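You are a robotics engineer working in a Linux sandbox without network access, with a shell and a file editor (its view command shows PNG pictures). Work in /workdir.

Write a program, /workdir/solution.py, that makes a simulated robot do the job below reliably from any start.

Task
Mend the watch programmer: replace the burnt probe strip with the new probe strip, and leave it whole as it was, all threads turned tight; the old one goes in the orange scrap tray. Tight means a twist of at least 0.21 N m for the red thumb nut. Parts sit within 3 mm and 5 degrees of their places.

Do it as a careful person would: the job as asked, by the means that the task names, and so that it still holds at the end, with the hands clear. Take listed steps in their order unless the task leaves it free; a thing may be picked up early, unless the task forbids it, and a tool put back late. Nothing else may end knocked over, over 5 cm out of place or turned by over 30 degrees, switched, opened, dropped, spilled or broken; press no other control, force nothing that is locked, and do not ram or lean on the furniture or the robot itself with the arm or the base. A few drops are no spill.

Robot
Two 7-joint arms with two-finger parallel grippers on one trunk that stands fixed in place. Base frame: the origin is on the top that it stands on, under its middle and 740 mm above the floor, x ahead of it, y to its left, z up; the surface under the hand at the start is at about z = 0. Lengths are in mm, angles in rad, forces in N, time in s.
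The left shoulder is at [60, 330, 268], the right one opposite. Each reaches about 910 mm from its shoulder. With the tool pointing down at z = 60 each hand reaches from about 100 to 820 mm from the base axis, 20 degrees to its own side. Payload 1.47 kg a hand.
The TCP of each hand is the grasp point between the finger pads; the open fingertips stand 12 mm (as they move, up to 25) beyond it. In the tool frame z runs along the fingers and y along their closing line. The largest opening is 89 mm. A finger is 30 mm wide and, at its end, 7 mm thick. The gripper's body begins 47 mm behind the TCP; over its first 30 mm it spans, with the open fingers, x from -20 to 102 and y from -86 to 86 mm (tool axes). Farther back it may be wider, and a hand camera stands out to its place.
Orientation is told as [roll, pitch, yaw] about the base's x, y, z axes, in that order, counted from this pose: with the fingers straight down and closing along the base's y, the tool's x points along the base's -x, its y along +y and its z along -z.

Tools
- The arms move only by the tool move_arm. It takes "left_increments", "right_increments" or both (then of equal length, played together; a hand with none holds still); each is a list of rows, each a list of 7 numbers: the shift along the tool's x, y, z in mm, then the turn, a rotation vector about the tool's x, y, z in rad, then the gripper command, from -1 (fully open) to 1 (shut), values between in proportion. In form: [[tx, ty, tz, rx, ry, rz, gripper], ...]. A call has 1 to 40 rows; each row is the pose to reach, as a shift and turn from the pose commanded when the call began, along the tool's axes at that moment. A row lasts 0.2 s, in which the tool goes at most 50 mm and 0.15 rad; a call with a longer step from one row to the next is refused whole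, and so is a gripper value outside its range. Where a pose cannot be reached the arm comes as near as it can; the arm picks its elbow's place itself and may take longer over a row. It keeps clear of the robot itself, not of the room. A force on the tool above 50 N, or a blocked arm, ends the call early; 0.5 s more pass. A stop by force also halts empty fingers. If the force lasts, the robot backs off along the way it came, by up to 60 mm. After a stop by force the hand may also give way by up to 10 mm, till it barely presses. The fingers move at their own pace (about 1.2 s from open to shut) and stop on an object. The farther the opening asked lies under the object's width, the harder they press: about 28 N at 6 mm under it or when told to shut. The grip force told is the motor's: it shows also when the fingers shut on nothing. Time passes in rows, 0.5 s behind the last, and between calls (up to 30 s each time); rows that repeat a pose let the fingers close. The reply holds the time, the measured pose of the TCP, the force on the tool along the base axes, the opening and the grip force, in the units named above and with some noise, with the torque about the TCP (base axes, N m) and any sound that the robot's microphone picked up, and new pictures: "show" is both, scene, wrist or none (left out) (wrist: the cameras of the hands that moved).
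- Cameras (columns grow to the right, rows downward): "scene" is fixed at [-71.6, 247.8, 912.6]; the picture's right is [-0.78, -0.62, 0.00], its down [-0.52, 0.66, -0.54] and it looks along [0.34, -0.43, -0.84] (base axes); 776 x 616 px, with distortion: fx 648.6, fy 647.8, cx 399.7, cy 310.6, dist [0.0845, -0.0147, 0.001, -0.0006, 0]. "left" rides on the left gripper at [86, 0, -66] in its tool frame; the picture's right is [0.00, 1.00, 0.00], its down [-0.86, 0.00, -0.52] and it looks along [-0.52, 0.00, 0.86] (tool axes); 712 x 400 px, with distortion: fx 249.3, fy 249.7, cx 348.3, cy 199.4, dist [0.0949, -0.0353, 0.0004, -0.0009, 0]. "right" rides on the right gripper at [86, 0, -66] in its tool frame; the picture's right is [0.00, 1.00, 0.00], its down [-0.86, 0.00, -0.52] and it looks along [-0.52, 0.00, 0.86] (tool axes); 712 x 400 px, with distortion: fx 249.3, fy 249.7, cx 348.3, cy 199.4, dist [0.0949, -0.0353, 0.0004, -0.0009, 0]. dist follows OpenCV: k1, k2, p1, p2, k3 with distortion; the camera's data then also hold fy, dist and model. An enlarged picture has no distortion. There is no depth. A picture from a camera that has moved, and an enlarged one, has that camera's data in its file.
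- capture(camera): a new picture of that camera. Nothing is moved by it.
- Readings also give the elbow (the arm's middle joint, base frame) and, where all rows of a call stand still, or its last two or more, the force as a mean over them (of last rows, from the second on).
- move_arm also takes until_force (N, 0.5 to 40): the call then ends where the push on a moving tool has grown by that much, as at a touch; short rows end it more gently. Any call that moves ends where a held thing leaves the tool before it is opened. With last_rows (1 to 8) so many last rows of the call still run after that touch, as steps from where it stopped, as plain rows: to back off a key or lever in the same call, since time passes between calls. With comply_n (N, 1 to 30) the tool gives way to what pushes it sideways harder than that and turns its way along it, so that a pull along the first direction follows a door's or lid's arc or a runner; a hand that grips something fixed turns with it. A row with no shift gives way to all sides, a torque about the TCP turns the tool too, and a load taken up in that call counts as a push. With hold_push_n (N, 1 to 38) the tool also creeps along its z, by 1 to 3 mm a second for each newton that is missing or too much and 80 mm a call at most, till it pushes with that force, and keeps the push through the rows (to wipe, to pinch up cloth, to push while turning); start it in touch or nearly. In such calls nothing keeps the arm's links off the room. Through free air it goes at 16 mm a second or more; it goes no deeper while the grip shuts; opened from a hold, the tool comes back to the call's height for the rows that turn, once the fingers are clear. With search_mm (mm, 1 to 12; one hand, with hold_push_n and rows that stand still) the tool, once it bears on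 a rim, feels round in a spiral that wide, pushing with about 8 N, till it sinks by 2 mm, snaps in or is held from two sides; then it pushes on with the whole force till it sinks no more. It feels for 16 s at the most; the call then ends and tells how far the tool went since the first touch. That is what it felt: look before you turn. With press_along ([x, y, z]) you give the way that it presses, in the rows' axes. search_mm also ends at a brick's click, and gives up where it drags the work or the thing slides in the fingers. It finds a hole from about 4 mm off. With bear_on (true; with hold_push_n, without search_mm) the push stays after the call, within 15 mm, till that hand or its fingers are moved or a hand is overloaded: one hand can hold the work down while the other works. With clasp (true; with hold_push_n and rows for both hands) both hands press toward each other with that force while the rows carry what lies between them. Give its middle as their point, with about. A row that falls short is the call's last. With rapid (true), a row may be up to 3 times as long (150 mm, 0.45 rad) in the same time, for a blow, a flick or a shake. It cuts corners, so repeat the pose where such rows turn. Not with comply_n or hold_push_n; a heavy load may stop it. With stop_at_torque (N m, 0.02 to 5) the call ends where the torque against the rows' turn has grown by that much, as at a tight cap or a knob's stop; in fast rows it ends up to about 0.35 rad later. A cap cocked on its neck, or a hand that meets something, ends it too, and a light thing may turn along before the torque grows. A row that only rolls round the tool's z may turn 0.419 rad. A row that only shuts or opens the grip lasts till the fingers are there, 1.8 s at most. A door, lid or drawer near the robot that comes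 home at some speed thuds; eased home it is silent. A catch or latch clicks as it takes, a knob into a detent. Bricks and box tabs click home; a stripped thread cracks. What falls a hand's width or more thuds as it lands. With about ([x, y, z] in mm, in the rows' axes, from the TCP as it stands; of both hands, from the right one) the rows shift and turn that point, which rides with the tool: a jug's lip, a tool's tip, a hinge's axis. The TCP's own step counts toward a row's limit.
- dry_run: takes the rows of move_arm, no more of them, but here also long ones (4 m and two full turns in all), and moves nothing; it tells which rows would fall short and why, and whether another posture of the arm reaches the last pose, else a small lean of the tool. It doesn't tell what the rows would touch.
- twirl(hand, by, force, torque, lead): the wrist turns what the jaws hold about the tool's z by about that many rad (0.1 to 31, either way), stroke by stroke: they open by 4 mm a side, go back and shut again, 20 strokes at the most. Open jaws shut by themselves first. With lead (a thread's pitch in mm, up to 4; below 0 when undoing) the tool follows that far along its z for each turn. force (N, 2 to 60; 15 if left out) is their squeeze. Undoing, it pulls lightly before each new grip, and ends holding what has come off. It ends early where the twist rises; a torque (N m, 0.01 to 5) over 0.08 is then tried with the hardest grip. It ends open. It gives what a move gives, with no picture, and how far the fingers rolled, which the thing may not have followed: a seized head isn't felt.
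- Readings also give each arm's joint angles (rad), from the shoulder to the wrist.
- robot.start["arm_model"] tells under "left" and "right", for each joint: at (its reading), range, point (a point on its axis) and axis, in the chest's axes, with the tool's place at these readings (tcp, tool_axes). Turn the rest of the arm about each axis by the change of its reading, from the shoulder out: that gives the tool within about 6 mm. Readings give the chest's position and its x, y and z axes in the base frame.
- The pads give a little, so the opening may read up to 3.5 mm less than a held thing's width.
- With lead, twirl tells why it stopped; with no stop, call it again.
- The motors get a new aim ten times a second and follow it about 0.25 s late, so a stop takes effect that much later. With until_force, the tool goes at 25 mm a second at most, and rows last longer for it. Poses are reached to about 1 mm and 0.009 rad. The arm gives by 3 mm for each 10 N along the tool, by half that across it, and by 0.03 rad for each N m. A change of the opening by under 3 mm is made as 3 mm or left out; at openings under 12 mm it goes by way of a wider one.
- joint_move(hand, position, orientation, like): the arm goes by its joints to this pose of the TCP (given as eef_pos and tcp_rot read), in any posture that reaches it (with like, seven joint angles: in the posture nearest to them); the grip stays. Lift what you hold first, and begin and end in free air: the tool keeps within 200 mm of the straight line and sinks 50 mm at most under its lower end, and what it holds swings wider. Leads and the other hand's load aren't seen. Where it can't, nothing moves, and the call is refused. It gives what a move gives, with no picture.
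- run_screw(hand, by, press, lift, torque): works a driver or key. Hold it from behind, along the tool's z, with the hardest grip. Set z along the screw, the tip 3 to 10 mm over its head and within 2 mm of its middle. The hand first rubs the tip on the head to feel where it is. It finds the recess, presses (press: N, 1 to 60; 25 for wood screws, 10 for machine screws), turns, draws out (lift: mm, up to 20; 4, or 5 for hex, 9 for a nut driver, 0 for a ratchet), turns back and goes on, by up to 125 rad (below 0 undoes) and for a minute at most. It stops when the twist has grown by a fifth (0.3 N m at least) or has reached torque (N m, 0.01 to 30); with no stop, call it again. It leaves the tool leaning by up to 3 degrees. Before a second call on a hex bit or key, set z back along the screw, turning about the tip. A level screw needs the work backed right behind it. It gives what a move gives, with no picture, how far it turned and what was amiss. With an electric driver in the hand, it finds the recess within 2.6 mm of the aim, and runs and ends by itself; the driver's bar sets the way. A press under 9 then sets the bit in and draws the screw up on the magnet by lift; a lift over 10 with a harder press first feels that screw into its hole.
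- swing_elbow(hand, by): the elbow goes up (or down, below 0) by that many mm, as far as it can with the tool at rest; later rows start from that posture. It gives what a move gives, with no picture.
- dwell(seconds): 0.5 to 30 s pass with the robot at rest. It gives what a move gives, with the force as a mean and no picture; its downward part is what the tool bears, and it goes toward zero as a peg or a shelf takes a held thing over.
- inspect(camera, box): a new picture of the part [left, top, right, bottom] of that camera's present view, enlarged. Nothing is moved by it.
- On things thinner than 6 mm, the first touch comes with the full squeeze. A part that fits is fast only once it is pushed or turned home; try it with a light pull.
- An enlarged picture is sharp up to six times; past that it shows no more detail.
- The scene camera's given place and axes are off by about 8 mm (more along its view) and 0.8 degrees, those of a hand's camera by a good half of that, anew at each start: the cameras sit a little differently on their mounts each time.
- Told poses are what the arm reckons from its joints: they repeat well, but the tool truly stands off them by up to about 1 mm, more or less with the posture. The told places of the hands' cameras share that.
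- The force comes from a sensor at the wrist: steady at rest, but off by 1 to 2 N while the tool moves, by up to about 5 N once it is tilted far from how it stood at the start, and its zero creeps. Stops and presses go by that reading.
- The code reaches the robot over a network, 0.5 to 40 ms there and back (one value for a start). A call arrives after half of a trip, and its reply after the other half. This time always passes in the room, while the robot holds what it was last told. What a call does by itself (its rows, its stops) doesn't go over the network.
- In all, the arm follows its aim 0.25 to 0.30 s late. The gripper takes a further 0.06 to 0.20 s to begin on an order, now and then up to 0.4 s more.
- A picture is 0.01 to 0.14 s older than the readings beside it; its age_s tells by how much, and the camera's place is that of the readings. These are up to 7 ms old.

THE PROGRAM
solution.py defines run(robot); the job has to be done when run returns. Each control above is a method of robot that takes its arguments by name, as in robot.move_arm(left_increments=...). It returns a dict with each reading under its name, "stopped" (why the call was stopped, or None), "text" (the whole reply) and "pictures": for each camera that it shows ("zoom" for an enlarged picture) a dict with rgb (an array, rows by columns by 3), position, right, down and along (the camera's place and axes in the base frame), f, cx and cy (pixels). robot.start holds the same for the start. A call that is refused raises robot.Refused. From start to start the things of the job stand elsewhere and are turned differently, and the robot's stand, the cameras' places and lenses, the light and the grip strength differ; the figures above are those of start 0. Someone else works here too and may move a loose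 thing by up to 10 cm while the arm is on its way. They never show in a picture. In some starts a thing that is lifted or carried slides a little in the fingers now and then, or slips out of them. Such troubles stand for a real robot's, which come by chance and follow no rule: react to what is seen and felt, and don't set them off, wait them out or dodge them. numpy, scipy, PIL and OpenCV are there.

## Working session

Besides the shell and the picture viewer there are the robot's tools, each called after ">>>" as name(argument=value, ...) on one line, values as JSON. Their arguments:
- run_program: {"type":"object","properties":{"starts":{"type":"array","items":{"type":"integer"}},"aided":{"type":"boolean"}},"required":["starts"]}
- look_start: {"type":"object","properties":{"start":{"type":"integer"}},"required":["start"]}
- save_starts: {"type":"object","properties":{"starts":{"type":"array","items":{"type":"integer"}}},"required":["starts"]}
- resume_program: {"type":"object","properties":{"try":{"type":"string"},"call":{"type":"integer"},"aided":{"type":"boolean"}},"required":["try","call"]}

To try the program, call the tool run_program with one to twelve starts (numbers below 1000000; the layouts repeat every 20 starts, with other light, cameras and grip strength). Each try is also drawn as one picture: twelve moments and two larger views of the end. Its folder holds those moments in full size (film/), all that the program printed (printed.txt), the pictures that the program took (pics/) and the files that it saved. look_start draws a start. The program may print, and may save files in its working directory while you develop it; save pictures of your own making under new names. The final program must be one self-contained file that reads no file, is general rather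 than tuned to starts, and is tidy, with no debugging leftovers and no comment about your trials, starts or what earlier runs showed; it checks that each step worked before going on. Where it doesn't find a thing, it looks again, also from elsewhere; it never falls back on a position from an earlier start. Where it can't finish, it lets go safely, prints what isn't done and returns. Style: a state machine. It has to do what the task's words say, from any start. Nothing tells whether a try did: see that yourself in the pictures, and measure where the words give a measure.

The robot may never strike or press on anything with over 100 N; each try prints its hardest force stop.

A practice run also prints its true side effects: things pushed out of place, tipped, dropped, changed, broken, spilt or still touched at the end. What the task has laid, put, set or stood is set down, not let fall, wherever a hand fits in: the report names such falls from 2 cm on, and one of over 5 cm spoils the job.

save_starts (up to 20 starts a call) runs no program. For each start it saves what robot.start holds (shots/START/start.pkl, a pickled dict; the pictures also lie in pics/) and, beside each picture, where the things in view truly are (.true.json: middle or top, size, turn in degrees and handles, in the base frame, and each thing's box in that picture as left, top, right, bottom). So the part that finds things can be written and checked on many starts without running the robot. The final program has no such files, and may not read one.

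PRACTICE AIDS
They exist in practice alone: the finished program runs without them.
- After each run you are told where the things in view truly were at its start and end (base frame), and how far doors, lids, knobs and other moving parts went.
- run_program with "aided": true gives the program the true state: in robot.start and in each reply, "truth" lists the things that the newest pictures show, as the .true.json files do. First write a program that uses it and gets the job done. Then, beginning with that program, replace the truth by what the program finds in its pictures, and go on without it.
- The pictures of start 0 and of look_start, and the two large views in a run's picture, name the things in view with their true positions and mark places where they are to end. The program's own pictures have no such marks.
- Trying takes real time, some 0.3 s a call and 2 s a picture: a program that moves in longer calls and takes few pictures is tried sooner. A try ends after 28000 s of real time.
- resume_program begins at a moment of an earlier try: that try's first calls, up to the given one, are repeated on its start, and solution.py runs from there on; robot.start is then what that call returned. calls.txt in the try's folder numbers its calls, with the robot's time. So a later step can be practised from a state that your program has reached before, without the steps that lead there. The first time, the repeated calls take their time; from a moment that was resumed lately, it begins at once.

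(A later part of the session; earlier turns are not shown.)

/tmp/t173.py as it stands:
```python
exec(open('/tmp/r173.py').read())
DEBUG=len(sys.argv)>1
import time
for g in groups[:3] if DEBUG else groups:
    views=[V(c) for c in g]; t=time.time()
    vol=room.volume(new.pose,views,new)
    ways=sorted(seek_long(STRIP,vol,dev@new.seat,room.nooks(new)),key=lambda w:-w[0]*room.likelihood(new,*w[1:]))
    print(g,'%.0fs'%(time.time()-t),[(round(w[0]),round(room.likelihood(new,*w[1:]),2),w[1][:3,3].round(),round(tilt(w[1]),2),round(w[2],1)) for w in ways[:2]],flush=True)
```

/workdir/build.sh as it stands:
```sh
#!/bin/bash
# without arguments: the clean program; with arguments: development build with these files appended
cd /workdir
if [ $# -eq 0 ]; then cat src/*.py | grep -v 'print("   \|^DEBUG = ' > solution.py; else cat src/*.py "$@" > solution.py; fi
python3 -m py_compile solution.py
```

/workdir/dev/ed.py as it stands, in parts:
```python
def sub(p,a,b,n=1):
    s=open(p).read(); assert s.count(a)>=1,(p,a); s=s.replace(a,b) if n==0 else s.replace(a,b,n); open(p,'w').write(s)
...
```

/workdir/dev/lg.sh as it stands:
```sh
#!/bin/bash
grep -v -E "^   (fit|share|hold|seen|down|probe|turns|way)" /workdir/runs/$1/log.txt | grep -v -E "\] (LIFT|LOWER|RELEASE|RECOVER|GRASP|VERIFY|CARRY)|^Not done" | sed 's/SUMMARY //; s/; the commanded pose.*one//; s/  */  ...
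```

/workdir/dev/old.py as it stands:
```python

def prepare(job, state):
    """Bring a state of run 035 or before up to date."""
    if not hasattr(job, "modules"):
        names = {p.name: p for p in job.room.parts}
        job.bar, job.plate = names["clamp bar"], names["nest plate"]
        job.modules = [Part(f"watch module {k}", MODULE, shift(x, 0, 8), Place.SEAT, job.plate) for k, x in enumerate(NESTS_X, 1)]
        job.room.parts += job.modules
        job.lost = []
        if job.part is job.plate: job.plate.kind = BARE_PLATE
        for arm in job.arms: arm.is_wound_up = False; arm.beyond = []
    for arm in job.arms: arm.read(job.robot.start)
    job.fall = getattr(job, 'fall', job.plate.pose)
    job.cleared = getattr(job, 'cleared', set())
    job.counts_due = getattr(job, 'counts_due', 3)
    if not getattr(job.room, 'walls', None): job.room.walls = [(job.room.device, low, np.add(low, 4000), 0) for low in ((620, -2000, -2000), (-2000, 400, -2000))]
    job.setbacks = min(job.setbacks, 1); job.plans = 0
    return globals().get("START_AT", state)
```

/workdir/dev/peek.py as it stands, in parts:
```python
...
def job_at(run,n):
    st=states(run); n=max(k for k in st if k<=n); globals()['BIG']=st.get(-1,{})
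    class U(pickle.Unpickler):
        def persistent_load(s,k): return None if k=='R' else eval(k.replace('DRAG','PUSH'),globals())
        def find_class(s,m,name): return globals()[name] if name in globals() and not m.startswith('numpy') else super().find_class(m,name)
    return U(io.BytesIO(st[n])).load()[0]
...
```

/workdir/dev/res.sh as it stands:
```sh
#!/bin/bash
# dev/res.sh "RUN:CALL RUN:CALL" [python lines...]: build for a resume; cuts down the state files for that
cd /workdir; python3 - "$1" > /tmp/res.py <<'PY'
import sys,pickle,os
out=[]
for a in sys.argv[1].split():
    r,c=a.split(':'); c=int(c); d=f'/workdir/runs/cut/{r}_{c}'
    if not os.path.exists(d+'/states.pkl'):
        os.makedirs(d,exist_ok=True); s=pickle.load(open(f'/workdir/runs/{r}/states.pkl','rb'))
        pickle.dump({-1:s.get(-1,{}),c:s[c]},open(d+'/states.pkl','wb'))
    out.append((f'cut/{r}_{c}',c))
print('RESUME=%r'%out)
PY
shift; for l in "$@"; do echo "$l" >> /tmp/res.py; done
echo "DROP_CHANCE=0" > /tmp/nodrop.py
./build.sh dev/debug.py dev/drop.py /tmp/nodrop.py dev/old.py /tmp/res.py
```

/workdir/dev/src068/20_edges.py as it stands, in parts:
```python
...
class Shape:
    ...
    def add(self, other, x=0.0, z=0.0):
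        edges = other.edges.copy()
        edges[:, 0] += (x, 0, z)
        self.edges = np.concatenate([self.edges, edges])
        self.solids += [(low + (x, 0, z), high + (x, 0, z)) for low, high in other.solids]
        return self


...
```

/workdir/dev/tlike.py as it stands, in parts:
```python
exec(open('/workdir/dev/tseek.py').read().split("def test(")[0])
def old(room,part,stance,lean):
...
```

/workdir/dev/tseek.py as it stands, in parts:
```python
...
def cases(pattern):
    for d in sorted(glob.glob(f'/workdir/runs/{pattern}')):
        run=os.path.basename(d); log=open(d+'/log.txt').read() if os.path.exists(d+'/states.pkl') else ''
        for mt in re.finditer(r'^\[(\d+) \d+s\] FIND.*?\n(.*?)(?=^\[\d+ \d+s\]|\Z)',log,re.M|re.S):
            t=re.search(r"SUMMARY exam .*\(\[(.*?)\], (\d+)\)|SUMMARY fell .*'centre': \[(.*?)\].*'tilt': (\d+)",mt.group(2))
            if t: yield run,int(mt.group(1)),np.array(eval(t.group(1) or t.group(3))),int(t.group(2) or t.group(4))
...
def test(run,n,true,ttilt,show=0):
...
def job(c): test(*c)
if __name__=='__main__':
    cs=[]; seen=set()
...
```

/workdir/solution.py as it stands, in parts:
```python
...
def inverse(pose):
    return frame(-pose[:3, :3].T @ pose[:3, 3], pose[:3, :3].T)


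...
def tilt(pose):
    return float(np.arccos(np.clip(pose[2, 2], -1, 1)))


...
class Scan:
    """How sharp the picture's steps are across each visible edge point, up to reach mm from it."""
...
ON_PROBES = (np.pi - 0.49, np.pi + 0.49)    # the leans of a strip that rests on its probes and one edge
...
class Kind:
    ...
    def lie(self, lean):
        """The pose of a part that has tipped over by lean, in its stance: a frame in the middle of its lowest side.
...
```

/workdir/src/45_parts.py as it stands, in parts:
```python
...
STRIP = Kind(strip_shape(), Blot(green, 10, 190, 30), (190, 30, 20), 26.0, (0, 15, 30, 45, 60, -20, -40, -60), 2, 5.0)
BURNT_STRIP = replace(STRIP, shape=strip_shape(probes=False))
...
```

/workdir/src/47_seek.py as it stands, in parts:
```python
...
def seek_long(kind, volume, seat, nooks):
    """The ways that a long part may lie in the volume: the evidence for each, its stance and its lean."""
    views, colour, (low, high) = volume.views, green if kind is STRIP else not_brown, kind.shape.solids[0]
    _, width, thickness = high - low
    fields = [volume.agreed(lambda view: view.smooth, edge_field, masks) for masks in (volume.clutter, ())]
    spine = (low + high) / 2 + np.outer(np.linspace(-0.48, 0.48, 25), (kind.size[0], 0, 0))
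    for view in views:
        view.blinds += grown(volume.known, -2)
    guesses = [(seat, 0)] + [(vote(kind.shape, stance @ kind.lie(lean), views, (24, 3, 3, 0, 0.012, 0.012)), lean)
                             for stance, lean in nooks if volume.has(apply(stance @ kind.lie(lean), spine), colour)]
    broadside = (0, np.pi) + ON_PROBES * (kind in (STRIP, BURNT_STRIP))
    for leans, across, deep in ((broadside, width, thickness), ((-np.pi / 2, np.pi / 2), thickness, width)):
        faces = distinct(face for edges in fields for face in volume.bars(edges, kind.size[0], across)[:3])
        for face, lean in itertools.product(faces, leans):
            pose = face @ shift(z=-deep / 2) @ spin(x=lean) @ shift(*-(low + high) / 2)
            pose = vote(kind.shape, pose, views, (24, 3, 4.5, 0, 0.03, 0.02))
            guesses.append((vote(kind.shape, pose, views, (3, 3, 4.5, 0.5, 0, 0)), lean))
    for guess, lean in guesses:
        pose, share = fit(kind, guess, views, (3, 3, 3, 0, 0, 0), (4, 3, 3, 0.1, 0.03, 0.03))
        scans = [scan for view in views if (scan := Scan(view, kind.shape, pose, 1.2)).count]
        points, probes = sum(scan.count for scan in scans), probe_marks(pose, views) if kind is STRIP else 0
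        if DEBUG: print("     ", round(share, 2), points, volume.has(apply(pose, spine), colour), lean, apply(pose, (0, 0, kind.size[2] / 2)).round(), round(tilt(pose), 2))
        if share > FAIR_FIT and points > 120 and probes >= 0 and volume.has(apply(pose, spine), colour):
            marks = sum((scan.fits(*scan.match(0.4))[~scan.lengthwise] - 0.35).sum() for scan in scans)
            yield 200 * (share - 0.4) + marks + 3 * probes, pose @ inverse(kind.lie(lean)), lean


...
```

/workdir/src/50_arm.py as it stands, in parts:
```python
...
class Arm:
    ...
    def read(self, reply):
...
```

>>> resume_program(try="074_start173", call=400, aided=true)

```text
start 173: the program ran to its end; ended at 1127 s after 31 calls; force stops 0; side effects: none; picture: runs/075_start173/film.png
truly, at the start (base frame, mm): new probe strip middle [222.0, 23.0, 10.0], turned 123.0 degrees; nest plate middle [230.0, -205.0, 53.0], turned -90.0 degrees; clamp bar middle [230.0, -205.0, 75.0], turned -90.0 degrees; blue watch module middle [230.0, -130.0, 60.0], turned -90.0 degrees; blue watch module middle [230.0, -180.0, 60.0], turned -90.0 degrees; blue watch module middle [230.0, -230.0, 60.0], turned -90.0 degrees; blue watch module middle [230.0, -280.0, 60.0], turned -90.0 degrees; red thumb nut middle [230.0, -90.0, 93.0], turned -90.0 degrees; red thumb nut middle [230.0, -320.0, 93.0], turned -90.0 degrees; orange scrap tray top [280.0, -525.0, 4.0], turned -90.0 degrees; orange scrap tray middle [280.0, -525.0, 17.0], turned -90.0 degrees; leaflet middle [497.0, -229.0, 133.0], turned -94.0 degrees
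truly, at the end (base frame, mm): new probe strip middle [318.0, -28.0, 10.0], turned 174.0 degrees; nest plate middle [289.0, 120.0, 6.0], turned -68.0 degrees; clamp bar middle [337.0, -183.0, 9.0], turned -90.0 degrees; blue watch module middle [261.0, 189.0, 14.0], turned -68.0 degrees; blue watch module middle [280.0, 143.0, 14.0], turned -68.0 degrees; blue watch module middle [299.0, 97.0, 14.0], turned -68.0 degrees; blue watch module middle [318.0, 51.0, 14.0], turned -68.0 degrees; red thumb nut middle [368.0, 200.0, 10.0], turned -146.0 degrees; red thumb nut middle [144.0, -568.0, 10.0], turned 123.0 degrees; burnt probe strip middle [280.0, -525.0, 14.0], turned -90.0 degrees; orange scrap tray top [280.0, -525.0, 4.0], turned -90.0 degrees; leaflet middle [502.0, -231.0, 133.0], turned -96.0 degrees
SUMMARY exam True TABLE lean 0.0 tilt 0.00 [317. -28.  10.] ([318.0, -28.0, 10.0], 0)
SUMMARY calls 470 clock 1127 MB 221 left ['new probe strip in its seat']
```

```bash
cd /workdir; dev/lg.sh 075_start173 200 | head -30; grep -n "MOVED" runs/07[45]_start173/log.txt | head
```

```text
resumed cut/074_start173_439 439 miss 39.2
[439 0s] FIND 
exam False None lean -1.6 tilt 0.00 [368. 328. 15.] ([318.0, -28.0, 10.0], 0)
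[447 1073s] SEARCH 
exam True TABLE lean 0.0 tilt 0.00 [317. -28. 10.] ([318.0, -28.0, 10.0], 0)
[470 1127s] COUNT 
ELBOW [('left', 567, 522, 467), ('right', 506, 505, 456)] 0
calls 470 clock 1127 MB 221 left ['new probe strip in its seat']
```

```bash
cd /workdir; dev/res.sh "060_start153:262" "$(cat dev/fix173.py)" 'STOP = lambda job, state: state is State.COUNT'
```

```text
(no output)
```

>>> resume_program(try="072_start173", call=223, aided=true)

```text
start 173: the program ran to its end; ended at 755 s after 113 calls; force stops 0; side effects: none; picture: runs/076_start173/film.png
truly, at the start (base frame, mm): new probe strip middle [222.0, 23.0, 10.0], turned 123.0 degrees; nest plate middle [230.0, -205.0, 53.0], turned -90.0 degrees; clamp bar middle [230.0, -205.0, 75.0], turned -90.0 degrees; blue watch module middle [230.0, -130.0, 60.0], turned -90.0 degrees; blue watch module middle [230.0, -180.0, 60.0], turned -90.0 degrees; blue watch module middle [230.0, -230.0, 60.0], turned -90.0 degrees; blue watch module middle [230.0, -280.0, 60.0], turned -90.0 degrees; red thumb nut middle [230.0, -90.0, 93.0], turned -90.0 degrees; red thumb nut middle [230.0, -320.0, 93.0], turned -90.0 degrees; orange scrap tray top [280.0, -525.0, 4.0], turned -90.0 degrees; orange scrap tray middle [280.0, -525.0, 17.0], turned -90.0 degrees; leaflet middle [497.0, -229.0, 133.0], turned -94.0 degrees
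truly, at the end (base frame, mm): new probe strip middle [463.0, 88.0, 10.0], turned 158.0 degrees; nest plate middle [289.0, 120.0, 6.0], turned -68.0 degrees; clamp bar middle [337.0, -183.0, 9.0], turned -90.0 degrees; blue watch module middle [261.0, 189.0, 14.0], turned -68.0 degrees; blue watch module middle [280.0, 143.0, 14.0], turned -68.0 degrees; blue watch module middle [299.0, 97.0, 14.0], turned -68.0 degrees; blue watch module middle [318.0, 51.0, 14.0], turned -68.0 degrees; red thumb nut middle [368.0, 200.0, 10.0], turned -146.0 degrees; red thumb nut middle [144.0, -568.0, 10.0], turned 123.0 degrees; burnt probe strip middle [280.0, -525.0, 14.0], turned -90.0 degrees; orange scrap tray top [280.0, -525.0, 4.0], turned -90.0 degrees; leaflet middle [497.0, -229.0, 133.0], turned -94.0 degrees
SUMMARY exam True TABLE lean 0.0 tilt 0.00 [462.  86.  10.] ([463.0, 88.0, 10.0], 0)
SUMMARY calls 375 clock 755 MB 246 left ['new probe strip in its seat']
```

```bash
cd /workdir; dev/lg.sh 076_start173 200 | head -40; grep "hold d" runs/076_start173/log.txt | cut -c1-120
```

```text
resumed cut/060_start153_262 262 miss 326.0
[264 0s] FIND 
exam True None lean 2.7 tilt 0.00 [ 123. -160. 10.] ([123.0, -159.0, 9.0], 152)
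[283 507s] SIGHT new probe strip left tool [ 0. -0.] roll -0.4 -> TABLE [448. 152.] 68 roll -1.5
 !! 287 left hand out of reach, approached as far as the arm can: row 4 (row 4: the arm would meet the other arm; short by 12.0 mm and 0.0 rad)
 !! 288 left hand out of reach, approached as far as the arm can: row 1 (row 1: the arm would meet the other arm; short by 12.0 mm and 0.0 rad)
Setback in SIGHT: the left arm falls short
[290 545s] FIND 
 !! 291 left hand out of reach, approached as far as the arm can: row 2 (row 2: the arm would meet the other arm; short by 32.0 mm and 0.035 rad)
exam True None lean 2.7 tilt 0.00 [ 123. -160. 10.] ([123.0, -159.0, 9.0], 152)
[296 555s] SIGHT new probe strip left tool [ 0. -0.] roll -0.4 -> TABLE [448. 152.] 68 roll -1.5
 !! 297 left hand out of reach, approached as far as the arm can: row 30 (row 30: the arm would meet the other arm; short by 1.0 mm and 0.07 rad)
[297 580s] PICK_UP 
[305 589s] TURN_OVER 
[324 630s] FIND 
exam True None lean -1.6 tilt 0.00 [290. 331. 15.] ([290.0, 332.0, 15.0], 90)
[335 651s] SIGHT new probe strip left tool [-40. 0.] roll -0.7 -> TABLE [336. 344.] 135 roll -0.7
[337 683s] PICK_UP 
[345 692s] TURN_OVER 
[364 733s] FIND 
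exam True TABLE lean 0.0 tilt 0.00 [462. 86. 10.] ([463.0, 88.0, 10.0], 0)
[375 755s] COUNT 
ELBOW [('left', 567, 502, 372), ('right', 506, 241, 271)] 3
calls 375 clock 755 MB 246 left ['new probe strip in its seat']
   hold d [0. 0. 0.] [0 0 0] | true-est [-1.3 -2.3  1. ] span 31 est tilt 1
   hold d [0. 0. 0.] [0 0 0] | true-est [-0.6  1.7  0.3] span 36 est tilt 9
   hold d [0. 0. 0.] [0 0 0] | true-est [-0.1 -0.2 -5.1] span 30 est tilt 2
   hold d [0. 0. 0.] [0 0 0] | true-est [-0.2  0.1 -0.1] span 20 est tilt 7
```

```bash
cd /workdir; cat > /tmp/reg.py <<'E'
import sys
src=open('/workdir/dev/tseek.py').read().split("if __name__")[0]
exec(src)
cs=[]; seen=set()
for c in cases('0[4-6]*'):
    try: j=job_at(c[0],c[1])
    except Exception as e: continue
    if j.part.kind in (STRIP,BURNT_STRIP):
        key=(c[0].split('_')[1],tuple((c[2]/6).round()))
        if key not in seen: seen.add(key); cs.append(c)
print(len(cs),flush=True)
def one(c):
    try: test(*c)
    except Exception as e: print('ERR',c[0],c[1],repr(e)[:80],flush=True)
import multiprocessing as mp
cv2.setNumThreads(1)
with mp.Pool(2) as p: p.map(one,cs,1)
E
timeout 570 python3 /tmp/reg.py 2>&1 | cut -c1-230
```

```text
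7
OK  064_start2 436 burnt pro [ 428. -225.   14.] 0 27s | ev   51 x1.60 lean  0.0 tilt 0.01 err [-1.  2. -1.] | ev   54 x0.37 lean  0.0 tilt 0.11 err [ 1. 22. -4.]
OK  064_start2 401 burnt pro [456.  -6.  44.] 1 31s | ev   53 x1.00 lean  0.0 tilt 0.03 err [-1.  1.  1.] | ev   57 x0.80 lean  2.7 tilt 0.51 err [-1.  0. -8.]
OK  064_start7 206 burnt pro [ 365. -372.   44.] 1 30s | ev   84 x0.60 lean  0.0 tilt 0.01 err [-0.  2.  1.] | ev   81 x0.48 lean  3.1 tilt 0.02 err [ 0.  2. -7.]
OK  064_start7 232 burnt pro [ 330. -474.   14.] 0 29s | ev  111 x1.60 lean  0.0 tilt 0.03 err [0. 1. 1.] | ev  118 x0.42 lean  3.1 tilt 0.04 err [ 1.  1. -7.]
OK  064_start9 276 new probe [447. 117.  19.] 15 28s | ev  160 x1.00 lean  0.0 tilt 0.23 err [0. 1. 1.] | ev   71 x0.80 lean  3.6 tilt 0.13 err [-2.  1. -6.]
OK  064_start9 255 new probe [440. 107.  21.] 14 31s | ev  150 x1.00 lean  0.0 tilt 0.26 err [0. 0. 1.] | ev   65 x0.80 lean  3.6 tilt 0.13 err [-3.  0. -7.]
OK  064_start9 300 new probe [447. 134.  10.] 0 27s | ev  129 x1.00 lean  0.0 tilt 0.00 err [0. 2. 1.] | ev   84 x1.00 lean  0.0 tilt 0.06 err [2. 1. 5.]
```

```bash
cd /workdir; cat > /tmp/e4.py <<'E'
exec(open('/workdir/dev/ed.py').read())
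K='/workdir/src/47_seek.py'
sub(K,"""        scans = [scan for view in views if (scan := Scan(view, kind.shape, pose, 1.2)).count]
""","""        stance = pose @ inverse(kind.lie(lean))
        if lean in ON_PROBES and tilt(stance) > 0.25:
            continue
        scans = [scan for view in views if (scan := Scan(view, kind.shape, pose, 1.2)).count]
""")
sub(K,"3 * probes, pose @ inverse(kind.lie(lean)), lean","3 * probes, stance, lean")
E
python3 /tmp/e4.py; python3 dev/lint.py; ./build.sh; awk 'length>120' solution.py; diff dev/solution_072.py solution.py; sed -i 's/^for g in groups\[:3\] if DEBUG else groups:/for g in groups[::4]:/' /tmp/t173.py; python3 /tmp/t173.py
```

```text
685a686,690
> ON_PROBES = (np.pi - 0.49, np.pi + 0.49)    # the leans of a strip that rests on its probes and one edge
> 
> 
> def is_on_edge(lean):
>     return abs(np.sin(lean)) > 0.9
771c776
<         return self.size[2 if lean % np.pi and not self.is_small else 1]
---
>         return self.size[2 if is_on_edge(lean) and not self.is_small else 1]
780c785
<             return shift(z=(width if lean % np.pi else height) / 2) @ spin(x=lean) @ shift(z=-height / 2)
---
>             return shift(z=(width if is_on_edge(lean) else height) / 2) @ spin(x=lean) @ shift(z=-height / 2)
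906,910c911,917
<     def is_strange(self, points):
<         """Whether there is something at these points that is neither a known thing nor what lies under them."""
<         looks = [view.sample(backdrop(view).astype(np.float32), view.project(points)[None])[0, view.sees(points)]
<                  for view in self.views]
<         return is_within(points, self.known).mean() < 0.25 and (np.concatenate(looks) < 0.5).sum() > 0.8 * len(points)
---
>     def has(self, points, colour):
>         """Whether there is something of the colour at these points, other than a known thing or the backdrop."""
>         looks = [[view.sample(each(view).astype(np.float32), view.project(points)[None])[0, view.sees(points)]
>                   for view in self.views] for each in (backdrop, colour)]
>         plain, coloured = (np.concatenate(amounts) > 0.5 for amounts in looks)
>         return (is_within(points, self.known).mean() < 0.25 and (~plain).sum() > 0.8 * len(points)
>                 and coloured.sum() > 0.3 * len(points))
950a958,967
> def probe_marks(pose, views):
>     """How many more of the new strip's brass probes show than are missing, if it has this pose."""
>     patches = apply(pose, [[(x + dx, y, 14) for dx in (-4, 0, 4) for y in range(-4, 5, 2)] for x in NESTS_X])
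>     marks = 0
>     for view in views:
>         amounts = view.sample((brass(view) * (1 - green(view))).astype(np.float32), view.project(patches)).max(1)
>         marks += np.sign(amounts - 0.25)[view.sees(patches, [(pose, *STRIP.shape.solids[0])]).all(1)].sum()
>     return marks
> 
> 
953c970
<     views, (low, high) = volume.views, kind.shape.solids[0]
---
>     views, colour, (low, high) = volume.views, green if kind is STRIP else not_brown, kind.shape.solids[0]
960,961c977,979
<                              for stance, lean in nooks if volume.is_strange(apply(stance @ kind.lie(lean), spine))]
<     for leans, across, deep in (((0, np.pi), width, thickness), ((-np.pi / 2, np.pi / 2), thickness, width)):
---
>                              for stance, lean in nooks if volume.has(apply(stance @ kind.lie(lean), spine), colour)]
>     broadside = (0, np.pi) + ON_PROBES * (kind in (STRIP, BURNT_STRIP))
>     for leans, across, deep in ((broadside, width, thickness), ((-np.pi / 2, np.pi / 2), thickness, width)):
968a987,989
>         stance = pose @ inverse(kind.lie(lean))
>         if lean in ON_PROBES and tilt(stance) > 0.25:
>             continue
970,971c991,992
<         points = sum(scan.count for scan in scans)
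<         if share > FAIR_FIT and points > 120 and volume.is_strange(apply(pose, spine)):
---
>         points, probes = sum(scan.count for scan in scans), probe_marks(pose, views) if kind is STRIP else 0
>         if share > FAIR_FIT and points > 120 and probes >= 0 and volume.has(apply(pose, spine), colour):
973c994
<             yield 200 * (share - 0.4) + marks, pose @ inverse(kind.lie(lean)), lean
---
>             yield 200 * (share - 0.4) + marks + 3 * probes, stance, lean
1458c1479
<         """How well a way to lie agrees with what is under the part, and with how it was left."""
---
>         """How well a way to lie agrees with what is under the part, and with how a hand left it."""
1464c1485
<         is_as_left = tilt(change) < 0.6 and np.linalg.norm(change[:3, 3]) < 14
---
>         is_as_left = part.place is not Place.TABLE and tilt(change) < 0.6 and np.linalg.norm(change[:3, 3]) < 14
1952c1973
<         faces_away = {side: arm.mirror * np.sin(lean) * np.cos(side) > 0.5 for side in (0, np.pi)}
---
>         faces_away = {side: arm.mirror * np.sin(lean) * np.cos(side) > 0.4 for side in (0, np.pi)}
2176c2197
<         body = self.held @ part.kind.lie(part.lean)
---
>         body = self.held @ part.kind.lie(np.pi if part.lean in ON_PROBES else part.lean)
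2190c2211
<             if not NEARLY_SHUT + 3 < taker.width < part.kind.breadth(lean) + 3:
---
>             if not NEARLY_SHUT + 3 < taker.width < part.kind.breadth(lean) + 8:
(285, 287, 289, 291) 30s [(97, np.float64(0.8), array([121., -76.,  -0.]), 0.01, 2.7)]
(368, 370, 372, 374) 30s [(144, np.float64(0.8), array([125., -68.,  -1.]), 0.01, 2.7), (91, np.float64(0.73), array([126., -68.,  -1.]), 0.02, 2.7)]
(422, 424, 426, 428) 28s []
(539, 541, 543, 545) 30s [(111, np.float64(0.8), array([126., -67.,  -1.]), 0.01, 2.7)]
```

```bash
cd /workdir; cp solution.py dev/solution_077.py; grep -c 'print("   \|DEBUG' solution.py; python3 -c "import ast;ast.parse(open('solution.py').read())"; wc -l solution.py
```

```text
0
2532 solution.py
```

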